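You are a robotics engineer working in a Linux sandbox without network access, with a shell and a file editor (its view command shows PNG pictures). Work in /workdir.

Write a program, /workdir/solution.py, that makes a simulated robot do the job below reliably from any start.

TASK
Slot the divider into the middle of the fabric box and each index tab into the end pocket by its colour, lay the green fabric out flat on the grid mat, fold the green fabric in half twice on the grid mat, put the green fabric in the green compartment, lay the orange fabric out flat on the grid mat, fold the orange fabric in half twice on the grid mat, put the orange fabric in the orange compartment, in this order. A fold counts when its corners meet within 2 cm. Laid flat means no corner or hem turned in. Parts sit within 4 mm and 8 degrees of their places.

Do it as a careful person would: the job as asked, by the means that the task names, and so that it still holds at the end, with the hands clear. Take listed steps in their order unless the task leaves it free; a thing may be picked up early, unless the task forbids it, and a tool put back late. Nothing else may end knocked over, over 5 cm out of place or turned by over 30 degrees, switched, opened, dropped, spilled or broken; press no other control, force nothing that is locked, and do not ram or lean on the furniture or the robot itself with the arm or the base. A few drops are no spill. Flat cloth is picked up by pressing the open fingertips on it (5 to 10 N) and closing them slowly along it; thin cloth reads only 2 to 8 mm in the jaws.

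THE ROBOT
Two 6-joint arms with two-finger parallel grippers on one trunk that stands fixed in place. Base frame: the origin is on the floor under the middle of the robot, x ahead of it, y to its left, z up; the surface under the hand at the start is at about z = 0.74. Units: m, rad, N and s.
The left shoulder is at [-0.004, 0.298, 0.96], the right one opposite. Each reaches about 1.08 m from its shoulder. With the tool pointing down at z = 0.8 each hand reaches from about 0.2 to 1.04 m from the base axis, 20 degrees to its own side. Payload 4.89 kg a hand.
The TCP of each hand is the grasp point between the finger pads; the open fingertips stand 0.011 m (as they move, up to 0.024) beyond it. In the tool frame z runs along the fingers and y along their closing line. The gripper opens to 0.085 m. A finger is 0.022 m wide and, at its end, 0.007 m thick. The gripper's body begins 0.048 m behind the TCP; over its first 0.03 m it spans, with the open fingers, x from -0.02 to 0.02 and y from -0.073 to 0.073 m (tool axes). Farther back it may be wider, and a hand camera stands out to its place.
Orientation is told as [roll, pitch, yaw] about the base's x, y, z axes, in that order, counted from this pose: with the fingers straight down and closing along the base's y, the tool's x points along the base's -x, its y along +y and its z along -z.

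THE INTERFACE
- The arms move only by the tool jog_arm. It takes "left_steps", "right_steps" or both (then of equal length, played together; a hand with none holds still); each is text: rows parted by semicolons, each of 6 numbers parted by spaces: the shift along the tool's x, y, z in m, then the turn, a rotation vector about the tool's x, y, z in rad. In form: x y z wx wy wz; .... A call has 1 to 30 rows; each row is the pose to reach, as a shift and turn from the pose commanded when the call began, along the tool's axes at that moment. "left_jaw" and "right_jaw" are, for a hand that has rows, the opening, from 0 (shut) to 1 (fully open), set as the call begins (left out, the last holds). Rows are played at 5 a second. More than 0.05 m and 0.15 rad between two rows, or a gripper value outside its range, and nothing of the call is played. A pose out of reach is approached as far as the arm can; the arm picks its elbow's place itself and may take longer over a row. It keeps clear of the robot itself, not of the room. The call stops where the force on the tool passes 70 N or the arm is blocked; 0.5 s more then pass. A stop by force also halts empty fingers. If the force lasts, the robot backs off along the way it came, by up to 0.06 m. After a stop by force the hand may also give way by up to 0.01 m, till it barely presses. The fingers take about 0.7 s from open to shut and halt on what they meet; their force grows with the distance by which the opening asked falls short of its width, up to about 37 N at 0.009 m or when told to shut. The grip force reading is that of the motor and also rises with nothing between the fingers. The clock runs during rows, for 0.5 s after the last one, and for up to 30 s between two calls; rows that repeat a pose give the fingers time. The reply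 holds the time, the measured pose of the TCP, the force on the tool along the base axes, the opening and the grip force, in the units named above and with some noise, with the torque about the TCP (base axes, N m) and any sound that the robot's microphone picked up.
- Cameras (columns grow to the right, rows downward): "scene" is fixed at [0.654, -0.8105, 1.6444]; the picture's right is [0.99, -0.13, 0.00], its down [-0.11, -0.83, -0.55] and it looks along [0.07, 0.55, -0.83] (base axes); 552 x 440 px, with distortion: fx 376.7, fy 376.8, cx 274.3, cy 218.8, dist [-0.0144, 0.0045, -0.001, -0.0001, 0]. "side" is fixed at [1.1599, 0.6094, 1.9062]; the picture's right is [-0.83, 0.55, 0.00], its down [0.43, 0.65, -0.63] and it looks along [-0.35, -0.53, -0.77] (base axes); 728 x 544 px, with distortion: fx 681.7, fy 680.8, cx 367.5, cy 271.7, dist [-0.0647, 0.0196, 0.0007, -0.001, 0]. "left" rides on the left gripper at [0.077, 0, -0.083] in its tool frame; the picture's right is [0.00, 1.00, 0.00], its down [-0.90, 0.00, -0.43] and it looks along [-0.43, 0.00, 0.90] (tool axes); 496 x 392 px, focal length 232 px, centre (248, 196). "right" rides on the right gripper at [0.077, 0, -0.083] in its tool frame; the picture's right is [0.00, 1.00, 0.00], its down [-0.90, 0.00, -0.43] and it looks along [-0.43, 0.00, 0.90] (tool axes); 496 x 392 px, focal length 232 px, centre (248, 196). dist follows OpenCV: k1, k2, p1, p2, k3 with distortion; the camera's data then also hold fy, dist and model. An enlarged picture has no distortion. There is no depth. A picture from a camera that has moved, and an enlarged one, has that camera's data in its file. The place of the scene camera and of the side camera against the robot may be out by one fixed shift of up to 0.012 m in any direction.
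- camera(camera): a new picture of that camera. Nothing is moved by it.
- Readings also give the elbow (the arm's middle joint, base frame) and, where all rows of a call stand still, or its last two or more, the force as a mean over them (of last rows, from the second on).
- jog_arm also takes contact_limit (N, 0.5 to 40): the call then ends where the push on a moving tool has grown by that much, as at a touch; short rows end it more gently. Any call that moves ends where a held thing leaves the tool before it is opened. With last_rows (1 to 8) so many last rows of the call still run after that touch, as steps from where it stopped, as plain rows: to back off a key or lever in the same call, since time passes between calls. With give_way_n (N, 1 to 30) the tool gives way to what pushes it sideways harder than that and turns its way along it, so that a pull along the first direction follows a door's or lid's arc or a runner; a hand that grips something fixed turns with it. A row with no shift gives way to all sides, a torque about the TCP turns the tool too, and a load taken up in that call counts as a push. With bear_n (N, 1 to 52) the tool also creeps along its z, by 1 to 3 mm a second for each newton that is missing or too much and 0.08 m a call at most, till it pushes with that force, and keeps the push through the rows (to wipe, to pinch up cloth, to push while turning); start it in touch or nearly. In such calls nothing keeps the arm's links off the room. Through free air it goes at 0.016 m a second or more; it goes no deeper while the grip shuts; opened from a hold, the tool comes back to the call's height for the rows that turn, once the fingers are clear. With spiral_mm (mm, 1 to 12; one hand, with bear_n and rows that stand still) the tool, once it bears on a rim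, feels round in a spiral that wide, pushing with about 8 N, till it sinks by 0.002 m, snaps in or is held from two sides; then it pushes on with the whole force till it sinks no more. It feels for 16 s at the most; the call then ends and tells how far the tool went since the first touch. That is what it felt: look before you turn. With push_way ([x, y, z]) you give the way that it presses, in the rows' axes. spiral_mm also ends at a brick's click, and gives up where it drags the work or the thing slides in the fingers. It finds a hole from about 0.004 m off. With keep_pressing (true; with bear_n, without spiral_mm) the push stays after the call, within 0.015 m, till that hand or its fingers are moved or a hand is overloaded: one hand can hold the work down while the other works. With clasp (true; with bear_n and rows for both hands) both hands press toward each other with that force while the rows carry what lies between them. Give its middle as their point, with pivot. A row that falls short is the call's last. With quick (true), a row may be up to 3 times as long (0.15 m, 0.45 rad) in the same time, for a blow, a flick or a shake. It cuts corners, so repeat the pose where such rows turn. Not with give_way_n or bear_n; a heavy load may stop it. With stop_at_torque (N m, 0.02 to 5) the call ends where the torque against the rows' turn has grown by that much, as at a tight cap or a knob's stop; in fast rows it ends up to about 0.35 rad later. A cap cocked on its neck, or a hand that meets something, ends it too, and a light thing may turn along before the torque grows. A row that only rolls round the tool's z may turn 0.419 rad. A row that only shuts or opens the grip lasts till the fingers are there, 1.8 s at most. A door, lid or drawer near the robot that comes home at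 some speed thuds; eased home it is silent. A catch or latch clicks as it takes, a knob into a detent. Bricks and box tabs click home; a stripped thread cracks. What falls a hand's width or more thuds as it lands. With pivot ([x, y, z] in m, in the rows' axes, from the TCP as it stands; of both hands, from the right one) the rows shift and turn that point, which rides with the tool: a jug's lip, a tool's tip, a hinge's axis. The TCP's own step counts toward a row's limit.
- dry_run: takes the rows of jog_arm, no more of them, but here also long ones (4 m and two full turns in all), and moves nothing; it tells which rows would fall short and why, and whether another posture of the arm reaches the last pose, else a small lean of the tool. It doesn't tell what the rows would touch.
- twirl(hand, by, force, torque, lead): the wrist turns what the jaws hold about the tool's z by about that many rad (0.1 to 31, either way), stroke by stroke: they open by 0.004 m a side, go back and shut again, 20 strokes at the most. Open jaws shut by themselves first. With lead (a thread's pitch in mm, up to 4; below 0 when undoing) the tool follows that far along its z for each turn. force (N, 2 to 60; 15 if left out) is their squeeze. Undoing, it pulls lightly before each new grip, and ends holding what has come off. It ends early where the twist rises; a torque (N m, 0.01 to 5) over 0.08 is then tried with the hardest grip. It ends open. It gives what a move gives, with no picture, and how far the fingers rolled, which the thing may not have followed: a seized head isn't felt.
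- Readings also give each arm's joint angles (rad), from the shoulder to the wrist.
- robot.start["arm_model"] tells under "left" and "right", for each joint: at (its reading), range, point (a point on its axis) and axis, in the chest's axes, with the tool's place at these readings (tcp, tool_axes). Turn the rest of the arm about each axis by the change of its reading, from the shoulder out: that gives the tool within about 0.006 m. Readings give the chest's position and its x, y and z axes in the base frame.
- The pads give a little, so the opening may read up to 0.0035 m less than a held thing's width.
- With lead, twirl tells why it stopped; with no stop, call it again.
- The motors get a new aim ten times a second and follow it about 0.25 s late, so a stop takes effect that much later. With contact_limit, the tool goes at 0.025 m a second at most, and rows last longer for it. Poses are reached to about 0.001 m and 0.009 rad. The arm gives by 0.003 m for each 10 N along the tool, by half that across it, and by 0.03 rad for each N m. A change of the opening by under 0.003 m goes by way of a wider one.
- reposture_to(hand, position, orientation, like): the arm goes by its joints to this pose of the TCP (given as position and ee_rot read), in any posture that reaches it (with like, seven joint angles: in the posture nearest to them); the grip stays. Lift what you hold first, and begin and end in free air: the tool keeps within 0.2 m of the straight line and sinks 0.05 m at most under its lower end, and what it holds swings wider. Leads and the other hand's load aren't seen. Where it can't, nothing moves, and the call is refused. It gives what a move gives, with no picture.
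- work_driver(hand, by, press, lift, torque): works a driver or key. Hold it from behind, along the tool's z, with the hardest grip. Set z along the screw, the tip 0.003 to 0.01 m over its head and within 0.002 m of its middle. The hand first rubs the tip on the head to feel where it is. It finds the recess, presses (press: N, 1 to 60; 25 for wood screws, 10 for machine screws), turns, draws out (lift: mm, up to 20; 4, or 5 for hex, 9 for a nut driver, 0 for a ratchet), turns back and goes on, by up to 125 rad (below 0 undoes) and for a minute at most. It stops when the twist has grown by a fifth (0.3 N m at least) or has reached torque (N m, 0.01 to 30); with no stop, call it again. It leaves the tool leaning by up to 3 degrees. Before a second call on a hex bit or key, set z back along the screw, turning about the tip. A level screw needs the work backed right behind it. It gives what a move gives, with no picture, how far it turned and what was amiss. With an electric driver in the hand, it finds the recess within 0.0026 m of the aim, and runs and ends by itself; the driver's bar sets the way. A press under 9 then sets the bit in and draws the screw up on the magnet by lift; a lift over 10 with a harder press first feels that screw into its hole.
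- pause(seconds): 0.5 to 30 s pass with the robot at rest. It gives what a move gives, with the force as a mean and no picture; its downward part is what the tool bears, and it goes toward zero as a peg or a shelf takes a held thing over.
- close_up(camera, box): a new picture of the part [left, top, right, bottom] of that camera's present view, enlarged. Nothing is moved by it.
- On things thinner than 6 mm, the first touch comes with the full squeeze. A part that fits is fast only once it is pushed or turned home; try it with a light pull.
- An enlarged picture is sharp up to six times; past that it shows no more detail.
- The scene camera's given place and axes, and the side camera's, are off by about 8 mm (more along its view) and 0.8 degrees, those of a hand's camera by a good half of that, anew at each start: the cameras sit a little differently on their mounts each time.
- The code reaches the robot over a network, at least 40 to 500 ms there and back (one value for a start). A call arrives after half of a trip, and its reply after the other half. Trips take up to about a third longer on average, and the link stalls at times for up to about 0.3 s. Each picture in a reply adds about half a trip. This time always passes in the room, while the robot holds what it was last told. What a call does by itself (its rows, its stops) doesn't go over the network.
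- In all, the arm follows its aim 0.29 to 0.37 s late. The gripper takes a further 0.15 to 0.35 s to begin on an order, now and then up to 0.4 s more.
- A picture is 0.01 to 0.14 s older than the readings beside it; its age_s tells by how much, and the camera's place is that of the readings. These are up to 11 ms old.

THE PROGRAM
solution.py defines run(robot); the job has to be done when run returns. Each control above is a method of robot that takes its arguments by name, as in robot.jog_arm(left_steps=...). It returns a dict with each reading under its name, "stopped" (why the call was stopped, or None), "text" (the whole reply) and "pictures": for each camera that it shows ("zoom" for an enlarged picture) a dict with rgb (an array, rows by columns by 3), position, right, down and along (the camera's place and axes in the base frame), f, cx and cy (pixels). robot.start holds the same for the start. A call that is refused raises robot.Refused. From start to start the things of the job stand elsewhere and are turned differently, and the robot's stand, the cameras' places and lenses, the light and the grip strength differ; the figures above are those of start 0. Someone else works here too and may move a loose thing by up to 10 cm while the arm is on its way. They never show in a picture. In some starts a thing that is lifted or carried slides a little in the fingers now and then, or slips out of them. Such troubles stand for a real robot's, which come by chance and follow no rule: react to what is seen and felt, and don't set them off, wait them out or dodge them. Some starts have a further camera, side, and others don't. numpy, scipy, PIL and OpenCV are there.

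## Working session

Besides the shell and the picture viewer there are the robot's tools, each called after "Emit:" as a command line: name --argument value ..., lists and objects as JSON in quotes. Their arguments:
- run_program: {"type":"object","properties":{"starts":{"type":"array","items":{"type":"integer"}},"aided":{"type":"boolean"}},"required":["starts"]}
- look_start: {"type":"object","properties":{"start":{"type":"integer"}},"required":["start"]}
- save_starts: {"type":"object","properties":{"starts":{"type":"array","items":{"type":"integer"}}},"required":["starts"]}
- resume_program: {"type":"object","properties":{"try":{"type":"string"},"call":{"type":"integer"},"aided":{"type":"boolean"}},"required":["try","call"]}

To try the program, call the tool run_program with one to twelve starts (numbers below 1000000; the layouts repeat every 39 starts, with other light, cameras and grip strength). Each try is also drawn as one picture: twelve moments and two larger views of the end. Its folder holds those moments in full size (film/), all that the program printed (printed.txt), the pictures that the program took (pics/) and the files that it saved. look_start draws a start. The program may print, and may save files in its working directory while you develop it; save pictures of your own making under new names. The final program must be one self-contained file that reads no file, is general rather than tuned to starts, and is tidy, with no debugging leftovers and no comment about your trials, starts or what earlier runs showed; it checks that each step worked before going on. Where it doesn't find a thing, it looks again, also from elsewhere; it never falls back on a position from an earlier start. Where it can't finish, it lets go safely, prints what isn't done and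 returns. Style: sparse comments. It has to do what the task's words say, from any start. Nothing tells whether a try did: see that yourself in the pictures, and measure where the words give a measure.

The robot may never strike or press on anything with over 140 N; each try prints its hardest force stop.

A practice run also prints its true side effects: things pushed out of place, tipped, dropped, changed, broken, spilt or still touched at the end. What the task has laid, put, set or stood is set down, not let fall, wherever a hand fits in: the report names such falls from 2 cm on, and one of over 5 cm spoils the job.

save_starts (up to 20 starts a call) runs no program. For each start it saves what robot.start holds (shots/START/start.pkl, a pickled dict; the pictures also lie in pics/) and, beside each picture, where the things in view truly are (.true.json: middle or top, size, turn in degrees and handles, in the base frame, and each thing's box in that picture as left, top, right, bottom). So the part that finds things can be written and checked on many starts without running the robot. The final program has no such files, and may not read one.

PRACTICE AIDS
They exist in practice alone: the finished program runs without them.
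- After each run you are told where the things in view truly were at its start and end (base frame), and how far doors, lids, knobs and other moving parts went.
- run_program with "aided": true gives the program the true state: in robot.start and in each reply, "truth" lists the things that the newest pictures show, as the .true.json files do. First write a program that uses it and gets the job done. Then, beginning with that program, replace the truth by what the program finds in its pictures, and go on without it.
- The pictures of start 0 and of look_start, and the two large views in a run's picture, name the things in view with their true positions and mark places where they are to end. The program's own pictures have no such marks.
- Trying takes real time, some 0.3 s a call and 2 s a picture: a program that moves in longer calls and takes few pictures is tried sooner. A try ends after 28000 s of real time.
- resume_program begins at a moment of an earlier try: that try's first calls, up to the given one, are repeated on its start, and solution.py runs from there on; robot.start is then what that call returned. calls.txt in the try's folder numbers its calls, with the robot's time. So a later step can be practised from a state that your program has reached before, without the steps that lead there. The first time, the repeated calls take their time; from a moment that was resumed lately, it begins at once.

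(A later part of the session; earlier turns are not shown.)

```bash
cd /workdir && cat src/40_fabric.py
```

```text
# ---------------------------------------------------------------- handling the fabrics

PLEAT = 0.034
HOLDING = 0.00055
DRAW = 0.045
BACK = 0.012
OPENINGS = (0.036, 0.05, 0.059, 0.066, 0.072, 0.077)
ROCK = 0.03
ASTRIDE = False
WIDEST = 0.06


class Grip:
    """One hand's pinch: the fingers close along 'inward', which points to the bulk of the cloth."""

    def __init__(self, arm, point, inward, side, tilt=0.0):
        self.arm, self.point, self.inward, self.side, self.tilt = arm, point, inward, side, tilt
        self.table, self.roll = point[2], 0.0

    def start(self):
        self.roll = 0.0
        return self.pose(self.point, self.inward)

    def pose(self, point, inward, draw=0.0, spare=1.0):
        """The fingertips at a point, leant out no more than the reach asks; None if that does not help."""
        out, down = self.arm.outward(point), point[2] < self.table + 0.04
        axis = inward * np.sign(np.cross(out, inward)[2]) if down else np.cross(UP, out)
        for lean in (0.0, 0.08, 0.16, 0.25, 0.35) + (() if down else (0.5, 0.65, 0.8)):
            R = turn(-axis * lean) @ leaning(self.side * inward) @ turn([0.0, self.tilt, 0.0])
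            p = point - R @ [-0.009 * np.clip(R[2, 0] / 0.2, -1, 1), 0, FINGERTIP]
            beyond = (0.06 * UP + 0.012 * out if down else 0.025 * out) - draw * inward * (inward @ out < 0)
            q = self.arm.solve(p + spare * beyond, R, any_roll=True)
            if q is not None:
                self.roll += wrap(q[5] - self.roll)
                return p, turn(self.arm.forward(q)[3][5] * (np.clip(self.roll, -2.85, 2.85) - self.roll)) @ R
        return None


class Course:
    """The way on which two hands lift a sheet and lay it down, so that it trails behind them; 'end' is their last place."""

    def __init__(self, grips, end, lead, hang, square, brink=None):
        left, right = (grips[hand].point for hand in HANDS)
        self.span, self.end, self.lead, self.hang, self.brink = norm(left - right), end, lead, hang, brink
        self.start = Frame.flat((left + right) / 2, bearing(left - right) - np.pi / 2)
        self.inwards = {hand: grips[hand].inward @ self.start.R for hand in HANDS}
        if square:
            self.inwards = {hand: unit(np.round(way * 0.6) + 0.1 * way) for hand, way in self.inwards.items()}

    def station(self, frame):
        left = min(self.span / 2, SIDE / 2 - MARGIN)
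        return {hand: (frame.place([0, v, 0]), frame.R @ self.inwards[hand]) for hand, v in zip(HANDS, (left, left - self.span))}

    def before_end(self, *steps):
        return [self.station(self.end.nudged([-self.lead * s, 0, z, 0, 0, 0])) for s, z in steps]

    def rising(self, height):
        shift, swing = self.end.place([-self.lead * 0.6 * self.hang, 0, 0]) - self.start.p, rotvec(self.start.R.T @ self.end.R)
        return [self.station(Frame(self.start.p + s * shift + z * height * UP, self.start.R @ turn(s * swing)))
                for s, z in ((0.1, 0.45), (0.4, 0.8), (0.7, 0.95), (1.0, 1.0))]

    def sinking(self):
        hang = self.hang
        if self.brink:
            return self.before_end((self.brink + 0.04, hang + 0.03), (self.brink + 0.04, 0.08), (self.brink - 0.06, 0.055), (0.03, 0.042))
        return self.before_end((1.15 * hang + 0.035, hang + 0.03), (1.15 * hang + 0.01, hang - 0.01), (0.5 * hang, 0.55 * hang), (0.03, 0.042))

    def landing(self, draw):
        return [{hand: place + (draw,) for hand, place in self.before_end((-BACK, 0.026))[0].items()}]

    def checkpoints(self, draw=0.0):
        return self.rising(self.hang + 0.06)[:2] + self.sinking()[::3] + self.landing(draw)


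class Fabric:
    """Spreads one fabric on the mat, folds it and puts it away."""

    def __init__(self, cell, colour):
        self.cell, self.body, self.eyes, self.mat, self.colour = cell, cell.body, cell.eyes, cell.mat, colour
        self.held, self.left_at = {}, [self.mat.p]

    def on_mat(self, u, v, angle=0.0):
        return self.mat.nudged([u, v, 0, 0, 0, angle])

    def tip(self, hand):
        p, R = self.body.pose(hand)
        return p + FINGERTIP * R[:, 2]

    def look_down(self, near, points, slant=0.0):
        pose = self.eyes.aimed('right', near, 0.1 * self.body.arms['right'].outward(near) + slant - UP, 0.42, self.mat.R[:, 1])
        self.body.travel({'right': pose, 'left': self.cell.park('left')}, {hand: FULL_OPEN for hand in HANDS})
        return self.eyes.look('right', points, 0.03, tag='slant' if np.any(slant) else 'survey')

    def survey(self, near):
        """The fabric from above, with its relief; looks again, and elsewhere, till all of it is in the picture."""
        for attempt in range(4):
            near = at_height(near, self.mat.p[2])
            view = self.look_down(near, near + rectangle(0.15, 0.17, 0.05)[0] @ self.mat.R.T)
            try:
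                cloth = Cloth(view, self.colour, near + 0.002 * UP, free=self.cell.free)
            except Trouble:
                near = self.cell.find_heap(self.colour)
                continue
            if cloth.seen.mean() > 0.98 or attempt >= 2:
                cloth.add_relief([view] + [self.look_down(near, cloth.edge, 0.28 * way) for way in self.mat.R.T[1::-1]], self.mat)
                return cloth
            near = cloth.middle
        raise Trouble('the %s fabric is not in view' % self.colour)

    def rate(self, grips, stations):
        """How well these grips can be taken and carried through the stations; None if they cannot."""
        score, trial = 0.0, {hand: copy.copy(grip) for hand, grip in grips.items()}
        for station in [None] + stations:
            poses = {hand: grip.pose(*station[hand]) if station else grip.start() for hand, grip in trial.items()}
            if None in poses.values() or not all(self.cell.clear(*pose) for pose in poses.values()):
                return None
            room = self.body.room(poses) if len(poses) == 2 else 1.0
            if room < 0.012:
                return None
            score += min(room, 0.06) - 0.3 * sum(1 + R[2, 2] for _, R in poses.values())
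            score -= sum(0.003 * abs(grip.roll) + 0.2 * max(abs(grip.roll) - 2.7, 0) for grip in trial.values())
        return score

    def choose(self, wanted, plan, tilts=(0.0,)):
        """The best grips for a dict of hand: (point, inward), judged there and at the stations that plan(grips) gives."""
        middle = np.mean([point for point, _ in wanted.values()], axis=0)
        for tilt in tilts:
            options = []
            for sides in itertools.product((1, -1), repeat=len(wanted)):
                grips = {}
                for side, (hand, (point, inward)) in zip(sides, wanted.items()):
                    away = -np.sign((point - middle) @ leaning(side * inward)[:, 0])
                    grips[hand] = Grip(self.body.arms[hand], at_height(point, self.mat.p[2]), inward, side, tilt * away)
                score = self.rate(grips, plan(grips))
                if score is not None:
                    options.append((score, grips))
            if options:
                return max(options, key=lambda option: option[0])[1]
        return None

    def pinch(self, grips, opening=PLEAT):
        """Presses the open fingertips on the cloth, closes them and lifts a little; puts it back if a hand is empty."""
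        if grips is None:
            raise Trouble('the %s fabric is out of reach' % self.colour)
        body = self.body
        poses = {hand: grip.start() for hand, grip in grips.items()}
        body.travel({hand: raised(pose, 0.06) for hand, pose in poses.items()}, {hand: opening for hand in grips})
        self.held = dict(grips)
        body.sweep({hand: [raised(pose, 0.004)] for hand, pose in poses.items()}, 0.12)
        body.stay(grips, 4, bear_n=7)
        body.stay(grips, 5, 0.0, bear_n=7)
        note('closed', *['%.1f' % (1000 * body.width(h)) for h in grips])
        if self.holds():
            body.sweep({hand: [raised(body.pose(hand), 0.025)] for hand in grips}, 0.1)
        note('pinched', [(h, body.width(h), body.now[h + '_gripper_force']) for h in grips])
        if not self.holds():
            body.sweep({hand: [raised(pose, 0.003)] for hand, pose in poses.items()}, 0.1)
            self.part(0.05)
            raise Trouble('the pinch missed the %s fabric' % self.colour)

    def holds(self):
        return all(self.body.width(hand) > HOLDING for hand in self.held)

    def check_hold(self):
        if not self.holds():
            raise Trouble('the %s fabric is not in the fingers' % self.colour)

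    def carry(self, stations, speed=0.2, **options):
        """Takes the held points through stations, each a dict of hand: (point, inward)."""
        routes = {hand: [grip.pose(*s[hand]) or grip.pose(*s[hand], spare=0.0) for s in stations] for hand, grip in self.held.items()}
        if any(pose is None for route in routes.values() for pose in route):
            raise Trouble('the way with the %s fabric is out of reach' % self.colour)
        stopped = self.body.sweep(routes, speed, **options)
        for hand, grip in self.held.items():
            grip.point, grip.inward = stations[-1][hand][:2]
        self.check_hold()
        if stopped:
            raise Trouble(stopped)

    def part(self, widest, draw=0.6, spread=0.0):
        """Opens the pressed fingers step by step while the hands draw outward, so that the inner fingers push nothing back."""
        body = self.body
        body.stay(self.held, 3, bear_n=10)
        middle = np.mean([self.tip(hand) for hand in self.held], axis=0)
        for opening in OPENINGS:
            step = opening - max(body.jaws[hand] for hand in self.held)
            if step < 0.004 or opening > widest:
                continue
            paths = {}
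            for hand, grip in self.held.items():
                p, R = body.pose(hand)
                shift = -draw * step * grip.side * level(R[:, 1]) + spread * level(self.tip(hand) - middle)
                shift *= body.arms[hand].solve(p + shift, R, 0.05) is not None and self.cell.clear(p + shift, R, opening)
                paths[hand] = [(p + s * shift, R) for s in (0.1, 0.45, 0.8, 1.0)]
            body.play(paths, dict.fromkeys(paths, opening), bear_n=10)
        note('parted', *['%s %.0f' % (body.force(h).round(0), 1000 * body.width(h)) for h in self.held])
        self.peek('parted')
        self.let_go(body.jaws[next(iter(self.held))], 0)

    def land(self, way):
        """Sets the held edge down so that it points ahead, and stretches the pleats out."""
        body = self.body
        body.sweep({hand: [(body.pose(hand)[0] - way * BACK - 0.023 * UP, body.pose(hand)[1])] for hand in self.held}, 0.1)
        self.part(WIDEST, 0.75, 0.0015)

    def smooth(self, flaw):
        """Pins the cloth inside a flaw with one finger and sweeps the flaw out with the other."""
        body, opening = self.body, flaw.astride * ASTRIDE
        point = flaw.foot + flaw.outward * (opening / 2 if opening else -0.007)
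        for hand in ('right', 'left'):
            grips = self.choose({hand: (point, -flaw.outward)}, lambda _: [{hand: (at_height(point, self.mat.p[2]) + 0.04 * flaw.outward, -flaw.outward)}])
            if grips:
                p, R = grips[hand].start()
                tip, rock = p + FINGERTIP * R[:, 2], turn(np.cross(flaw.outward, UP) * (0.0 if opening else ROCK))
                pose = tip + rock @ (p - tip), rock @ R
                body.travel({**{h: self.cell.park(h) for h in HANDS}, hand: raised(pose, 0.05)}, {hand: opening})
                self.held = grips
                body.sweep({hand: [raised(pose, 0.004)]}, 0.12)
                self.peek('before')
                self.part(opening + 0.04 if opening else FULL_OPEN)
                return [(point, point + flaw.outward * opening / 2, point + 0.077 * flaw.outward, bool(opening))]
        return []

    def slide(self, cloth):
        """Draws the flat fabric to the middle of the mat by its leading edge."""
        body, shift = self.body, at_height(self.mat.p - cloth.middle, 0.0)
        way = unit(shift)
        lead = min(cloth.edge, key=lambda point: -unit(point - cloth.middle) @ way)
        point, across = at_height(lead - 0.032 * way, self.mat.p[2]), np.cross(UP, way)
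        grips = self.choose({'right': (point, across)}, lambda _: [{'right': (point + shift, across)}])
        if grips:
            pose = grips['right'].start()
            body.travel({'right': raised(pose, 0.05)}, {'right': 0.02})
            self.held = grips
            body.sweep({'right': [raised(pose, 0.004)]}, 0.12)
            body.stay(grips, 3, bear_n=7)
            body.move('right', body.pose('right')[0] + shift, speed=0.06, bear_n=7)
            self.let_go(0.02, 0)
            mark([(point, point, point + shift, True)], 'strokes')

    def overhang(self, cloth):
        return (np.abs(self.mat.local(cloth.edge)[:, :2]) - MAT / 2).max()

    def iron(self, cloth):
        done = []
        for flaw in cloth.flaws():
            if len(done) < 3 and (flaw.size > 0.008 or not done) and all(norm(flaw.foot - stroke[0]) > 0.07 for stroke in done):
                note('flaw', self.mat.local(flaw.foot)[:2].round(2), '%.0f %.0f' % (1000 * flaw.size, 1000 * flaw.astride))
                done += self.smooth(flaw)
        mark(done, 'strokes')

    def let_go(self, opening=0.03, rows=3):
        body = self.body
        if rows:
            body.stay(self.held, rows, opening)
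        poses = {hand: body.pose(hand) for hand in self.held}
        body.sweep({hand: [(p - 0.06 * R[:, 2], R)] for hand, (p, R) in poses.items()}, 0.15, {hand: opening for hand in poses})
        self.left_at, self.held = [self.tip(hand) for hand in self.held], {}

    def set_down(self):
        """Lays whatever is still held on the mat and opens the fingers."""
        body = self.body
        empty = [hand for hand in self.held if not HOLDING < body.width(hand) < 0.02]
        self.left_at = [self.tip(hand) for hand in self.held] or self.left_at
        self.held = {hand: grip for hand, grip in self.held.items() if hand not in empty}
        if empty:
            body.sweep({hand: [raised(body.pose(hand), 0.05)] for hand in empty}, jaws={hand: PLEAT for hand in empty})
        if not self.held:
            return
        if len(self.held) == 1:
            body.travel({hand: self.cell.park(hand) for hand in HANDS if hand not in self.held})
        middle = np.mean([self.tip(hand) for hand in self.held], axis=0)
        goals = self.mat.place([[-0.08, 0.08, max(middle[2] - self.mat.p[2], 0.05)], [-0.08, -0.04 * (len(self.held) == 1), 0.012]])
        body.sweep({hand: [(body.pose(hand)[0] + goal - middle, body.pose(hand)[1]) for goal in goals] for hand in self.held}, 0.15)
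        self.let_go()

    def tauten(self, most):
        """Draws the hands apart till the cloth pulls; gives how far they have parted."""
        p, R = self.body.pose('right')
        away = level(self.tip('right') - self.tip('left'))
        self.body.play({'right': [(p + away * s, R) for s in np.arange(0.004, max(most, 0.01), 0.004)]}, contact_limit=2.0)
        self.check_hold()
        note('taut %.3f %.3f %.1f' % (norm(self.tip('right') - self.tip('left')), norm(self.body.pose('right')[0] - p), (self.body.force('left') - self.body.force('right')) @ away / 2))
        return (self.body.pose('right')[0] - p) @ away

    def lay_out(self, grips, course):
        """Hangs the fabric from both hands, taut, and lays it down."""
        self.pinch(grips)
        course.span -= 0.008
        self.carry(course.rising(0.3), ease=True)
        course.span += self.tauten(0.35 - course.span) - 0.005
        self.carry(course.sinking()[:1], ease=True)
        self.carry(course.sinking()[1:] + course.landing(DRAW), 0.14)
        self.land(course.lead * course.end.R[:, 0])

    def hang_out(self, spots):
        """Hangs the fabric from the right hand by its best spot, and trails it across the mat."""
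        station = lambda u, v, z: {'right': (self.mat.place([u, v, z]), self.mat.R[:, 1])}
        for spot in sorted(spots, key=lambda spot: -spot.merit):
            grips = self.choose({'right': (spot.point, spot.closing)}, lambda _: [station(-0.05, -0.1, 0.0)])
            if grips:
                break
        note('hang', self.mat.local(spot.point)[:2].round(2), '%.2f' % spot.merit, spot.corner)
        mark([(spot.point, spot.closing)])
        self.pinch(grips)
        grip = self.held['right']
        self.carry([{'right': (grip.point + 0.25 * UP, grip.inward)}, station(-0.05, 0.0, 0.38)], ease=True)
        self.carry([station(-0.06, 0.17, 0.34)], ease=True)
        self.carry([station(-0.06, 0.16, 0.28), station(-0.05, -0.06, 0.06), station(-0.05, -0.11, 0.026)], 0.15)
        self.land(-self.mat.R[:, 1])

    def plan_lay(self, cloth, spots):
        """The grips and the course for the most promising pair of spots that the hands can take."""
        arm, pairs = self.body.arms['left'], []
        squareness = np.interp(cloth.area, [0.03, 0.05], [0.3, 1.0])
        for left in spots:
            if Grip(arm, left.point, left.closing, 1).start() is None:
                continue
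            for right in spots:
                span, line = norm(left.point - right.point), unit(left.point - right.point)
                if span < 0.105 or line @ self.mat.R[:, 1] < -0.15:
                    continue
                ahead = np.array([line[1], -line[0], 0.0])
                side = np.sign((left.bulk + right.bulk + 10 * (cloth.middle - left.point)) @ ahead) or 1.0
                beyond = ((left.point - cloth.edge[::10]) @ ahead * side).max()
                aligned = min(spot.bulk @ unit(side * ahead - sign * line * spot.corner) for spot, sign in ((left, 1), (right, -1)))
                shared = beyond < 0.05 and max(cloth.share_hem(left, right), squareness * (aligned > 0.9))
                score = left.merit + right.merit + min(span, 0.22) * (2.0 + 2.0 * shared) - 0.3 * (span > 0.27)
                score += 0.08 * shared * sum(abs(spot.closing @ line) < 0.5 for spot in (left, right))
                score += 0.15 * (side < 0 and cloth.area > 0.046)
                pairs.append((score - 6 * squareness * max(beyond - 0.04, 0), left, right, shared > 0, -side if beyond < 0.06 else -1.0))
        tried = []
        for score, left, right, shared, lead in sorted(pairs, key=lambda pair: -pair[0]):
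            points, line = np.array([left.point, right.point]), unit(left.point - right.point)
            if sum(np.abs(points - other).max() < 0.03 for other in tried) >= 4:
                continue
            if len(tried) > 60:
                break
            tried.append(points)
            span = norm(points[0] - points[1])
            aside = shared * (left.corner - right.corner) * max(SIDE / 2 - MARGIN - span / 2, 0)
            end = (self.on_mat(0.0, 0.0, 0.08) if lead < 0 else self.on_mat(-0.015, 0.015, 0.18)).nudged([lead * (SIDE / 2 - DEPTH - 0.03), aside, 0, 0, 0, 0])
            brink = self.mat.local(end.p)[0] + 0.2 + 0.02 if lead > 0 else None
            course = lambda grips: Course(grips, end, lead, SIDE - (DEPTH + PLEAT / 2 if shared else DEPTH), shared, brink)
            wanted = {hand: (spot.point, spot.closing * np.sign(spot.closing @ (spot.bulk - 0.3 * sign * line)))
                      for hand, spot, sign in zip(HANDS, (left, right), (1, -1))}
            grips = self.choose(wanted, lambda grips: course(grips).checkpoints(0.6 * DRAW), (0.0, 0.2, 0.38))
            if grips:
                note('pair', '%.2f/%.2f n%d' % (score, max(p[0] for p in pairs), len(tried)), 'hem' * bool(shared), lead, 't%.1f' % abs(grips['left'].tilt),
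                     *['%s%s%.2f' % (self.mat.local(s.point)[:2].round(2), 'C' if s.corner else 'd' if s.closing is s.bulk else 'e', s.merit) for s in (left, right)])
                mark([(s.point, s.closing) for s in (left, right)])
                return grips, course(grips)
        return None

    def spread(self, cloth, tries=40):
        idle = ironed = 0
        for k in range(tries + 1):
            note('cloth %.4f' % cloth.area, ['%s %.2f %.0f' % (self.mat.local(c.tip)[:2].round(2), c.merit, 1000 * c.missing) for c in cloth.corners])
            if cloth.area > 0.045:
                note('misfit', (np.r_[cloth.misfit(SIDE, SIDE), cloth.peak()] * 1000).round(), 'FLAT' * bool(cloth.is_flat()))
            if cloth.is_flat() and self.overhang(cloth) < 0.004:
                return cloth
            if k == tries or self.body.now['time'] > TIME_LIMIT:
                raise Trouble('the %s fabric does not lie flat' % self.colour)
            self.diag = cloth.area > 0.038
            if cloth.is_square() and ironed < 3 + cloth.is_flat():
                (self.slide if cloth.is_flat() else self.iron)(cloth)
                cloth, ironed = self.survey((cloth.middle + self.mat.p) / 2), ironed + 1
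                continue
            used = lambda spot: any(norm(spot.point - point) < 0.05 for point in self.left_at)
            spots = [spot._replace(merit=spot.merit - 0.1 * used(spot) + self.cell.chance.uniform(0, 0.05)) for spot in cloth.spots()]
            plan = self.plan_lay(cloth, spots) if idle < 3 else None
            try:
                if plan:
                    self.lay_out(*plan)
                else:
                    self.hang_out(spots)
            except Trouble as trouble:
                note(trouble)
                self.set_down()
            before, cloth = cloth, self.survey(self.mat.place([-0.02, 0.0, 0.0]) if self.mat.local(self.left_at[0])[1] > -0.2 else cloth.middle)
            idle, ironed = 0 if not plan or cloth.area > 0.047 else idle + (cloth.area < before.area + 0.003), 0

    def halve(self, cloth, hands, end, lead, opening=PLEAT, aside=0.0):
        """Lifts the fabric by its middle line, so that the halves hang together, and lays them down as one."""
        corners = cloth.quad()[0]
        sides = [corners[k + 1] - corners[k] + corners[k - 2] - corners[k - 1] for k in (0, 1)]
        along, across = (side / 2 for side in sorted(sides, key=lambda side: -abs(side @ end.R[:, 0])))
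        inward, across = unit(along) * np.sign(along @ end.R[:, 0]), across * np.sign(across @ end.R[:, 1])
        hang, reach = (norm(along) - opening) / 2, (norm(across) / 2 - 0.014) * (len(hands) - 1)
        lanes = dict(zip(hands, (reach, -reach)))
        points = {hand: corners.mean(0) + (v + aside) * unit(across) for hand, v in lanes.items()}
        stations = [{hand: (end.place([lead * (hang / 2 - opening / 4 - s), 1.012 * v, z]), end.R[:, 0]) for hand, v in lanes.items()}
                    for s, z in ((1.15 * hang + 0.035, hang + 0.03), (1.15 * hang + 0.01, hang - 0.01), (0.5 * hang, 0.55 * hang), (0.03, 0.042), (0.0, 0.006))]
        grips = self.choose({hand: (point, inward) for hand, point in points.items()}, lambda _: stations[::4], (0.0, 0.2))
        mark([(point, inward) for point in points.values()])
        self.pinch(grips, opening)
        self.carry([{hand: (grip.point + (hang + 0.025) * UP, inward) for hand, grip in grips.items()}], 0.12)
        self.carry(stations[:1], ease=True)
        if len(hands) == 1:
            self.cell.snapshot('strip')
        self.carry(stations[1:], 0.1)
        self.let_go()
        return self.survey(end.p)

    def fold(self, cloth, lane):
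        """Folds the flat fabric twice, so that the packet lies in a lane with its last fold toward the box."""
        strip = self.halve(cloth, HANDS, self.on_mat(-0.02, 0.0, 0.1), -1)
        note('fold', (np.r_[strip.misfit(SIDE, SIDE / 2), strip.peak()] * 1000).round(), strip.is_folded(SIDE, SIDE / 2))
        packet = self.halve(strip, ['right'], self.on_mat(lane, 0.02, np.pi / 2), 1, GATHER, ASIDE)
        note('fold', (np.r_[packet.misfit(SIDE / 2, SIDE / 2), packet.peak()] * 1000).round(), packet.is_folded(SIDE / 2, SIDE / 2))
        return packet

    def stow(self, packet, floor):
        """Takes the packet by its last fold and draws it over the wall onto a floor, along that frame's second axis."""
        corners = packet.quad()[0]
        sides = (corners + np.roll(corners, 1, 0)) / 2
        spine = max(sides, key=lambda point: point @ floor.R[:, 1])
        inward = unit(sides.mean(0) - spine)
        stations = [{'left': (floor.place([0, s, z]), -floor.R[:, 1])}
                    for s, z in ((-0.14, OVER - 0.015), (-0.11, OVER), (-0.06, OVER), (0.0, 0.03 + 0.25 * OVER), (0.03, 0.022), (0.044, 0.008))]
        self.body.travel({'right': self.cell.park('right')})
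        mark([(spine + 0.012 * inward, inward)])
        self.pinch(self.choose({'left': (spine + 0.012 * inward, inward)}, lambda _: stations[1:2]), 0.036)
        self.carry(stations[:3], 0.1)
        self.cell.snapshot('packet')
        self.carry(stations[3:], 0.08)
        self.let_go(0.022)

    def peek(self, tag):
        if self.diag:
            for hand in self.held:
                self.eyes.look(hand, [self.tip(hand)], 0.06, tag=tag)
```

Emit:
run_program --starts '[0,1,2,3,8,13,31,25]' --aided true

```text
start 0: the program ran to its end; ended at 232 s after 106 calls; force stops 0; side effects: none; picture: runs/021_start0/film.png
truly, at the start (base frame, m): divider middle [0.939, -0.334, 0.779], turned -118.0 degrees; green index tab middle [0.877, -0.357, 0.774], turned -118.0 degrees; orange index tab middle [0.924, -0.269, 0.774], turned -118.0 degrees; green fabric middle [0.62, -0.487, 0.755]; grid mat top [0.725, -0.226, 0.74], turned -99.0 degrees; green compartment top [0.719, 0.069, 0.746], turned -99.0 degrees; orange fabric middle [0.807, -0.548, 0.756]; orange compartment top [0.891, 0.042, 0.746], turned -99.0 degrees; fabric box middle [0.805, 0.055, 0.765], turned -99.0 degrees
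truly, at the end (base frame, m): divider middle [0.805, 0.056, 0.779], turned -99.0 degrees; green index tab middle [0.878, -0.358, 0.774], turned -118.0 degrees; orange index tab middle [0.926, -0.27, 0.774], turned -118.0 degrees; green fabric middle [0.62, -0.487, 0.755]; grid mat top [0.725, -0.226, 0.74], turned -99.0 degrees; green compartment top [0.719, 0.069, 0.746], turned -99.0 degrees; orange fabric middle [0.807, -0.548, 0.756]; orange compartment top [0.891, 0.042, 0.746], turned -99.0 degrees; hat bobble middle [0.576, 0.332, 0.749], turned -99.0 degrees; doll bodice middle [0.655, 0.319, 0.758], turned -119.0 degrees; doll hat middle [0.743, 0.3, 0.748], turned -99.0 degrees; fabric box middle [0.805, 0.055, 0.765], turned -99.0 degrees; doll shoe middle [0.596, 0.419, 0.747], turned -129.0 degrees; striped doll stocking middle [0.677, 0.397, 0.758], turned -99.0 degrees

start 1: the program ran to its end; ended at 155 s after 98 calls; force stops 0; side effects: none; picture: runs/021_start1/film.png
truly, at the start (base frame, m): divider middle [0.97, -0.267, 0.779], turned -123.0 degrees; green index tab middle [0.906, -0.285, 0.774], turned -123.0 degrees; orange index tab middle [0.96, -0.201, 0.774], turned -123.0 degrees; green fabric middle [0.62, -0.487, 0.755]; grid mat top [0.725, -0.226, 0.74], turned -99.0 degrees; green compartment top [0.719, 0.069, 0.746], turned -99.0 degrees; orange fabric middle [0.807, -0.548, 0.756]; orange compartment top [0.891, 0.042, 0.746], turned -99.0 degrees; fabric box middle [0.805, 0.055, 0.765], turned -99.0 degrees; doll bodice middle [0.655, 0.319, 0.758], turned -119.0 degrees; hat bobble middle [0.576, 0.332, 0.749], turned -99.0 degrees; doll hat middle [0.743, 0.3, 0.748], turned -99.0 degrees
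truly, at the end (base frame, m): divider middle [0.805, 0.056, 0.779], turned -99.0 degrees; green index tab middle [0.63, 0.083, 0.79], turned -99.0 degrees; orange index tab middle [0.979, 0.027, 0.79], turned -100.0 degrees; green fabric middle [0.62, -0.487, 0.755]; grid mat top [0.725, -0.226, 0.74], turned -99.0 degrees; green compartment top [0.719, 0.069, 0.746], turned -99.0 degrees; orange fabric middle [0.807, -0.548, 0.756]; orange compartment top [0.891, 0.042, 0.746], turned -99.0 degrees; hat bobble middle [0.576, 0.332, 0.749], turned -99.0 degrees; doll bodice middle [0.655, 0.319, 0.758], turned -119.0 degrees; fabric box middle [0.805, 0.055, 0.765], turned -99.0 degrees; doll hat middle [0.743, 0.3, 0.748], turned -99.0 degrees; doll shoe middle [0.596, 0.419, 0.747], turned -129.0 degrees; striped doll stocking middle [0.677, 0.397, 0.758], turned -99.0 degrees

start 2: the program ran to its end; ended at 179 s after 101 calls; force stops 0; side effects: none; picture: runs/021_start2/film.png
truly, at the start (base frame, m): divider middle [1.008, -0.23, 0.779], turned -125.0 degrees; green index tab middle [0.943, -0.245, 0.774], turned -125.0 degrees; orange index tab middle [1.001, -0.164, 0.774], turned -125.0 degrees; green fabric middle [0.621, -0.487, 0.755]; grid mat top [0.725, -0.226, 0.74], turned -99.0 degrees; green compartment top [0.719, 0.069, 0.746], turned -99.0 degrees; orange fabric middle [0.807, -0.548, 0.756]; orange compartment top [0.891, 0.042, 0.746], turned -99.0 degrees; fabric box middle [0.805, 0.055, 0.765], turned -99.0 degrees; yellow doll t-shirt middle [0.694, -0.855, 0.761]; doll bodice middle [0.655, 0.319, 0.758], turned -119.0 degrees
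truly, at the end (base frame, m): divider middle [0.803, 0.055, 0.779], turned -99.0 degrees; green index tab middle [0.629, 0.082, 0.79], turned -99.0 degrees; orange index tab middle [0.978, 0.029, 0.79], turned -100.0 degrees; green fabric middle [0.621, -0.487, 0.755]; grid mat top [0.725, -0.226, 0.74], turned -99.0 degrees; green compartment top [0.718, 0.069, 0.746], turned -99.0 degrees; orange fabric middle [0.807, -0.548, 0.756]; orange compartment top [0.89, 0.042, 0.746], turned -99.0 degrees; hat bobble middle [0.576, 0.332, 0.749], turned -99.0 degrees; doll bodice middle [0.655, 0.319, 0.758], turned -119.0 degrees; doll hat middle [0.743, 0.3, 0.748], turned -99.0 degrees; fabric box middle [0.804, 0.056, 0.765], turned -99.0 degrees; doll shoe middle [0.596, 0.419, 0.747], turned -129.0 degrees; striped doll stocking middle [0.677, 0.397, 0.758], turned -99.0 degrees

start 3: the program ran to its end; ended at 184 s after 119 calls; force stops 0; side effects: none; picture: runs/021_start3/film.png
truly, at the start (base frame, m): divider middle [1.013, -0.217, 0.779], turned -123.0 degrees; green index tab middle [0.949, -0.235, 0.774], turned -123.0 degrees; orange index tab middle [1.003, -0.151, 0.774], turned -123.0 degrees; green fabric middle [0.621, -0.487, 0.755]; grid mat top [0.725, -0.226, 0.74], turned -99.0 degrees; green compartment top [0.719, 0.069, 0.746], turned -99.0 degrees; orange fabric middle [0.807, -0.548, 0.756]; orange compartment top [0.891, 0.042, 0.746], turned -99.0 degrees; fabric box middle [0.805, 0.055, 0.765], turned -99.0 degrees; doll bodice middle [0.655, 0.319, 0.758], turned -119.0 degrees; doll hat middle [0.743, 0.3, 0.748], turned -99.0 degrees; hat bobble middle [0.576, 0.332, 0.749], turned -99.0 degrees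; striped doll stocking middle [0.677, 0.397, 0.758], turned -99.0 degrees; doll flounce middle [0.761, 0.383, 0.747], turned -99.0 degrees; doll shoe middle [0.596, 0.419, 0.747], turned -129.0 degrees
truly, at the end (base frame, m): divider middle [0.806, 0.056, 0.779], turned -99.0 degrees; green index tab middle [0.631, 0.083, 0.79], turned -99.0 degrees; orange index tab middle [0.98, 0.028, 0.79], turned -100.0 degrees; green fabric middle [0.621, -0.487, 0.755]; grid mat top [0.725, -0.226, 0.74], turned -99.0 degrees; green compartment top [0.719, 0.069, 0.746], turned -99.0 degrees; orange fabric middle [0.807, -0.548, 0.756]; orange compartment top [0.891, 0.042, 0.746], turned -99.0 degrees; hat bobble middle [0.576, 0.332, 0.749], turned -99.0 degrees; doll bodice middle [0.655, 0.319, 0.758], turned -119.0 degrees; fabric box middle [0.805, 0.055, 0.765], turned -99.0 degrees; doll hat middle [0.743, 0.3, 0.748], turned -99.0 degrees; doll shoe middle [0.596, 0.419, 0.747], turned -129.0 degrees; striped doll stocking middle [0.677, 0.397, 0.758], turned -99.0 degrees

start 8: the program ran to its end; ended at 225 s after 127 calls; force stops 0; side effects: none; picture: runs/021_start8/film.png
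truly, at the start (base frame, m): divider middle [0.99, -0.238, 0.779], turned -91.0 degrees; green index tab middle [0.946, -0.287, 0.774], turned -91.0 degrees; orange index tab middle [0.947, -0.187, 0.774], turned -91.0 degrees; green fabric middle [0.621, -0.487, 0.755]; grid mat top [0.725, -0.226, 0.74], turned -99.0 degrees; green compartment top [0.719, 0.069, 0.746], turned -99.0 degrees; orange fabric middle [0.807, -0.548, 0.756]; orange compartment top [0.891, 0.042, 0.746], turned -99.0 degrees; fabric box middle [0.805, 0.055, 0.765], turned -99.0 degrees; doll bodice middle [0.655, 0.319, 0.758], turned -119.0 degrees; doll hat middle [0.743, 0.3, 0.748], turned -99.0 degrees; hat bobble middle [0.576, 0.332, 0.749], turned -99.0 degrees; striped doll stocking middle [0.677, 0.397, 0.758], turned -99.0 degrees
truly, at the end (base frame, m): divider middle [0.806, 0.055, 0.779], turned -99.0 degrees; green index tab middle [0.631, 0.084, 0.79], turned -99.0 degrees; orange index tab middle [0.98, 0.029, 0.79], turned -100.0 degrees; green fabric middle [0.621, -0.487, 0.755]; grid mat top [0.725, -0.226, 0.74], turned -99.0 degrees; green compartment top [0.72, 0.069, 0.746], turned -99.0 degrees; orange fabric middle [0.807, -0.548, 0.756]; orange compartment top [0.891, 0.042, 0.746], turned -99.0 degrees; hat bobble middle [0.576, 0.332, 0.749], turned -99.0 degrees; doll bodice middle [0.655, 0.319, 0.758], turned -119.0 degrees; doll hat middle [0.743, 0.3, 0.748], turned -99.0 degrees; fabric box middle [0.806, 0.056, 0.765], turned -99.0 degrees; doll shoe middle [0.596, 0.419, 0.747], turned -129.0 degrees; striped doll stocking middle [0.677, 0.397, 0.758], turned -99.0 degrees

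start 13: the program ran to its end; ended at 258 s after 122 calls; force stops 0; side effects: none; picture: runs/021_start13/film.png
truly, at the start (base frame, m): divider middle [0.995, -0.193, 0.779], turned -85.0 degrees; green index tab middle [0.956, -0.247, 0.774], turned -85.0 degrees; orange index tab middle [0.947, -0.147, 0.774], turned -85.0 degrees; green fabric middle [0.621, -0.487, 0.755]; grid mat top [0.725, -0.226, 0.74], turned -99.0 degrees; green compartment top [0.719, 0.069, 0.746], turned -99.0 degrees; orange fabric middle [0.807, -0.548, 0.756]; orange compartment top [0.891, 0.042, 0.746], turned -99.0 degrees; fabric box middle [0.805, 0.055, 0.765], turned -99.0 degrees; doll bodice middle [0.655, 0.319, 0.758], turned -119.0 degrees; doll hat middle [0.743, 0.3, 0.748], turned -99.0 degrees; hat bobble middle [0.576, 0.332, 0.749], turned -99.0 degrees; striped doll stocking middle [0.677, 0.397, 0.758], turned -99.0 degrees; doll flounce middle [0.761, 0.383, 0.747], turned -99.0 degrees; doll shoe middle [0.596, 0.419, 0.747], turned -129.0 degrees
truly, at the end (base frame, m): divider middle [0.805, 0.054, 0.779], turned -99.0 degrees; green index tab middle [0.932, -0.248, 0.774], turned -98.0 degrees; orange index tab middle [0.944, -0.147, 0.774], turned -97.0 degrees; green fabric middle [0.621, -0.487, 0.755]; grid mat top [0.725, -0.226, 0.74], turned -99.0 degrees; green compartment top [0.719, 0.068, 0.746], turned -99.0 degrees; orange fabric middle [0.807, -0.548, 0.756]; orange compartment top [0.891, 0.041, 0.746], turned -99.0 degrees; hat bobble middle [0.576, 0.332, 0.749], turned -99.0 degrees; doll bodice middle [0.655, 0.319, 0.758], turned -119.0 degrees; doll hat middle [0.743, 0.3, 0.748], turned -99.0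 degrees; fabric box middle [0.805, 0.054, 0.765], turned -99.0 degrees; doll shoe middle [0.596, 0.419, 0.747], turned -129.0 degrees; striped doll stocking middle [0.677, 0.397, 0.758], turned -99.0 degrees
solution.py:1289: RuntimeWarning: invalid value encountered in arccos
  note('gripped', body.width(hand), body.force(hand), np.degrees(np.arccos(-tool.R[2, 2])).round())

start 31: the program ran to its end; ended at 140 s after 72 calls; force stops 0; side effects: none; picture: runs/021_start31/film.png
truly, at the start (base frame, m): divider middle [1.007, -0.193, 0.779], turned -138.0 degrees; green index tab middle [0.94, -0.195, 0.774], turned -138.0 degrees; orange index tab middle [1.014, -0.127, 0.774], turned -138.0 degrees; green fabric middle [0.621, -0.487, 0.755]; grid mat top [0.725, -0.226, 0.74], turned -99.0 degrees; green compartment top [0.719, 0.069, 0.746], turned -99.0 degrees; orange fabric middle [0.807, -0.548, 0.756]; orange compartment top [0.891, 0.042, 0.746], turned -99.0 degrees; fabric box middle [0.805, 0.055, 0.765], turned -99.0 degrees; doll bodice middle [0.655, 0.319, 0.758], turned -119.0 degrees; hat bobble middle [0.576, 0.332, 0.749], turned -99.0 degrees
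truly, at the end (base frame, m): divider middle [0.807, 0.057, 0.779], turned -99.0 degrees; green index tab middle [0.94, -0.195, 0.774], turned -138.0 degrees; orange index tab middle [1.014, -0.127, 0.774], turned -138.0 degrees; green fabric middle [0.621, -0.487, 0.755]; grid mat top [0.725, -0.226, 0.74], turned -99.0 degrees; green compartment top [0.72, 0.07, 0.746], turned -99.0 degrees; orange fabric middle [0.807, -0.548, 0.756]; orange compartment top [0.892, 0.043, 0.746], turned -99.0 degrees; hat bobble middle [0.576, 0.332, 0.749], turned -99.0 degrees; doll bodice middle [0.655, 0.319, 0.758], turned -119.0 degrees; doll hat middle [0.743, 0.3, 0.748], turned -99.0 degrees; fabric box middle [0.806, 0.056, 0.765], turned -99.0 degrees; doll shoe middle [0.596, 0.419, 0.747], turned -129.0 degrees; striped doll stocking middle [0.677, 0.397, 0.758], turned -99.0 degrees

start 25: the program ran to its end; ended at 169 s after 87 calls; force stops 0; side effects: none; picture: runs/021_start25/film.png
truly, at the start (base frame, m): divider middle [1.001, -0.23, 0.779], turned -72.0 degrees; green index tab middle [0.974, -0.291, 0.774], turned -72.0 degrees; orange index tab middle [0.943, -0.196, 0.774], turned -72.0 degrees; green fabric middle [0.62, -0.487, 0.755]; grid mat top [0.725, -0.226, 0.74], turned -99.0 degrees; green compartment top [0.719, 0.069, 0.746], turned -99.0 degrees; orange fabric middle [0.807, -0.548, 0.756]; orange compartment top [0.891, 0.042, 0.746], turned -99.0 degrees; fabric box middle [0.805, 0.055, 0.765], turned -99.0 degrees; doll bodice middle [0.655, 0.319, 0.758], turned -119.0 degrees; hat bobble middle [0.576, 0.332, 0.749], turned -99.0 degrees; yellow doll t-shirt middle [0.694, -0.856, 0.761]
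truly, at the end (base frame, m): divider middle [0.804, 0.055, 0.779], turned 81.0 degrees; green index tab middle [0.969, -0.293, 0.774], turned -58.0 degrees; orange index tab middle [0.918, -0.207, 0.774], turned -59.0 degrees; green fabric middle [0.62, -0.487, 0.755]; grid mat top [0.725, -0.226, 0.74], turned -99.0 degrees; green compartment top [0.718, 0.069, 0.746], turned -99.0 degrees; orange fabric middle [0.807, -0.548, 0.756]; orange compartment top [0.89, 0.042, 0.746], turned -99.0 degrees; hat bobble middle [0.576, 0.332, 0.749], turned -99.0 degrees; doll bodice middle [0.655, 0.319, 0.758], turned -119.0 degrees; doll hat middle [0.743, 0.3, 0.748], turned -99.0 degrees; fabric box middle [0.804, 0.055, 0.765], turned -99.0 degrees; doll shoe middle [0.596, 0.419, 0.747], turned -129.0 degrees; striped doll stocking middle [0.677, 0.397, 0.758], turned -99.0 degrees
```

```bash
cd /workdir; cat runs/021_start1/notes.txt | cut -c1-260; echo; cat runs/021_start0/notes.txt | cut -c1-200 | tail -n +12 | head -70
```

```text
[5 7 #0] table 0.7420
[14 21 #5] mat [ 0.7238 -0.2253  0.742 ] -8.77098096475601 [-0.0029 -0.0001 -0.0049 -0.0026  0.0004 -0.0041] 0.19032119997177288 {'right': array([1.1378, 1.0333, 0.9432]), 'left': array([1.3096, 1.1733, 1.0702])}
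[14 21 #5] === slot brown
[18 28 #7] box [0.8025 0.0575 0.7404] -8.6 0.58
[22 38 #9] inspect brown [np.float64(0.76), np.float64(0.38), np.float64(0.11), np.float64(0.17)] (array([ 0.9687, -0.2658,  0.7763]), np.float64(57.5), array([0., 0., 1.]))
[22 38 #9] inspect green [np.float64(0.99), np.float64(0.37), np.float64(0.37), np.float64(0.36)] (array([ 0.9033, -0.2847,  0.772 ]), np.float64(57.2), array([-0.,  0.,  1.]))
[22 38 #9] inspect orange [np.float64(0.88), np.float64(0.29), np.float64(0.19), np.float64(0.15)] (array([ 0.9586, -0.1994,  0.7718]), np.float64(57.2), array([-0., -0.,  1.]))
[24 45 #10] last look brown [-5.1  0.2 -0. ] 0.93
[30 53 #10] gripped 0.0059 [ 0.7 -1.3  0.8] 5.0
[35 61 #11] register right [ 1.8 -4.   0.8] 0.79
[36 61 #12] register left [ 0.6  3.9 -1.5] 0.78
[36 61 #12] gauge [ 2.7 -0.1  4. ] [-1.2  0.1  0.1] [ 1.1  7.7 72.6] 0.59
[40 68 #12] lower [-0.1  0.  29.3] [ 0.5  0.1 -0.3] None
[41 71 #12] lower [0.8 0.4 0.2] [ 0.2 -0.4 -0.1] None
[44 74 #13] register right [0.5 1.2 0.3] 0.73
[45 74 #14] register left [ 0.5  2.8 -1.8] 0.88
[45 74 #14] gauge [ 2.6  2.5 -2.7] [ 0.3  1.6 -1.3] [-2.9  1.4  3. ] 0.74
[45 74 #14] === slot green
[47 79 #15] last look green [ 0.9 -0.6  0.2] 1.00
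[53 87 #15] gripped 0.0499 [-0.7  0.2  0. ] 0.0
[58 96 #16] register right [2.4 1.4 0.8] 0.67
[59 96 #17] register left [-1.1  3.1 -1.7] 0.73
[59 96 #17] gauge [-0.5 -1.7 -1.1] [0.9 0.5 0.1] [-181.2   -0.1   67.8] 0.88
[63 103 #17] lower [ 0.3 -0.5 13.5] [ 0.1  0.8 -0.5] None
[64 105 #17] lower [ 0.7 -0.1  1.3] [-0.3 -0.7  2.7] None
[67 109 #18] register right [0.3 0.1 1.4] 0.65
[68 109 #19] register left [-1.4  3.  -3.2] 0.80
[68 109 #19] gauge [0.8 0.2 0.4] [ 0.7 -0.2  0.3] [-177.9    1.    21.5] 0.91
[68 109 #19] === slot orange
[70 116 #20] last look orange [ 0.8 -0.1  0.4] 0.93
[76 125 #20] gripped 0.0501 [0.  0.1 0.1] 40.0
[81 133 #21] register right [-8.4  0.5 -3.4] 0.78
[82 133 #22] register left [ 5.4  2.2 -0.2] 0.82
[82 133 #22] gauge [-0.1 -2.9 -5.1] [2.1 0.5 0.6] [183.3  -0.8  65.5] 0.61
[86 138 #22] lower [-0.7  0.9 26.2] [-0.4  0.6  0.7] stopped in row 5 (right hand): the force on the tool changed
[88 139 #23] register right [ 1.5 -1.1 -0.6] 0.79
[89 139 #24] register left [4.  3.3 0.2] 0.84
[89 139 #24] gauge [-0.3 -0.1  0.5] [-2.5 -0.1  0.9] [175.4   3.9  57.8] 0.63
[93 145 #24] lower [ 0.   0.1 13.3] [ 0.3  0.  -0.7] None
[94 147 #24] lower [-0.1 -0.5  0.8] [ 3.8 -0.2  0.7] None
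[97 150 #25] register right [-0.5  0.2  0. ] 0.88
[98 150 #26] register left [ 3.5  3.  -0. ] 0.81
[98 150 #26] gauge [ 0.9 -0.2 -0.5] [-0.   0.1  0.1] [177.8  -0.6  21.6] 0.77
[99 155 #26] DONE

[36 76 #12] gauge [-0.  -2.1  3.4] [ 0.1 -1.5 -0.2] [ 1.1  6.1 68.3] 0.53
[40 84 #12] lower [-0.2  0.  38.6] [0.7 0.7 0.9] stopped in row 7 (right hand): the force on the tool changed
[42 86 #13] register right [-0.2  0.1  0.7] 0.68
[43 86 #14] register left [-1.1  0.  -2.1] 0.85
[43 86 #14] gauge [-1.4  1.3 -1.9] [1.1 1.6 0.4] [-0.6 -2.9 52.7] 0.43
[43 86 #14] gauge [1.  1.6 5.5] [ 1.4 -3.8  0.5] [-1.  -0.5 60.1] 0.46
[43 86 #14] TROUBLE the divider is not where it was expected
[52 107 #16] box [0.8057 0.0572 0.7402] -9.1 0.68
[56 116 #18] inspect brown [np.float64(0.11), np.float64(0.08), np.float64(0.85), np.float64(0.46)] (array([ 0.736 , -0.1777,  0.77  ]), np.float64(80.9), array([-0.,  0.,  1.]))
[58 123 #19] last look brown [-0.1  0.   0. ] 0.92
[64 134 #19] gripped 0.0062 [ 0.6 -0.1  0.6] 0.0
[69 142 #20] register right [ 1.5 -3.3  1.3] 0.72
[70 142 #21] register left [-1.6 -0.1 -1.1] 0.86
[70 142 #21] gauge [-0.9 -1.3  3.3] [ 0.6 -1.5 -0.5] [-1.9  1.5 71.3] 0.51
[74 153 #21] lower [-0.5  0.2 27.9] [ 0.1  0.8 -0.4] None
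[75 156 #21] lower [-0.1  0.7  0.3] [ 0.2 -2.4  0.6] None
[78 160 #22] register right [-0.   0.1 -0.1] 0.78
[79 160 #23] register left [-1.7  0.1 -1.1] 0.84
[79 160 #23] gauge [ 2.9  0.7 -5. ] [1.  0.3 0.4] [-0.7  2.8  1.1] 0.85
[83 169 #25] inspect brown [] None
[91 189 #29] inspect brown [np.float64(0.16), np.float64(0.16), np.float64(0.25), np.float64(0.17)] (array([ 0.798 , -0.536 ,  0.7774]), np.float64(100.2), array([-0.,  0.,  1.]))
[103 222 #35] inspect brown [np.float64(0.24), np.float64(0.06), 0.0, 0.0] (array([ 0.9168, -0.2797,  0.7755]), np.float64(56.6), array([-0., -0.,  1.]))
[107 231 #37] Traceback (most recent call last):
  File "solution.py", line 1985, in run
    f.slot(name)
    ~~~~~~^^^^^^
  File "solution.py", line 1493, in slot
    self.locate(name)
    ~~~~~~~~~~~^^^^^^
  File "solution.py", line 1247, in locate
    raise Trouble('the %s was not found' % NAMES[name])
<run_path>.Trouble: the divider was not found
```

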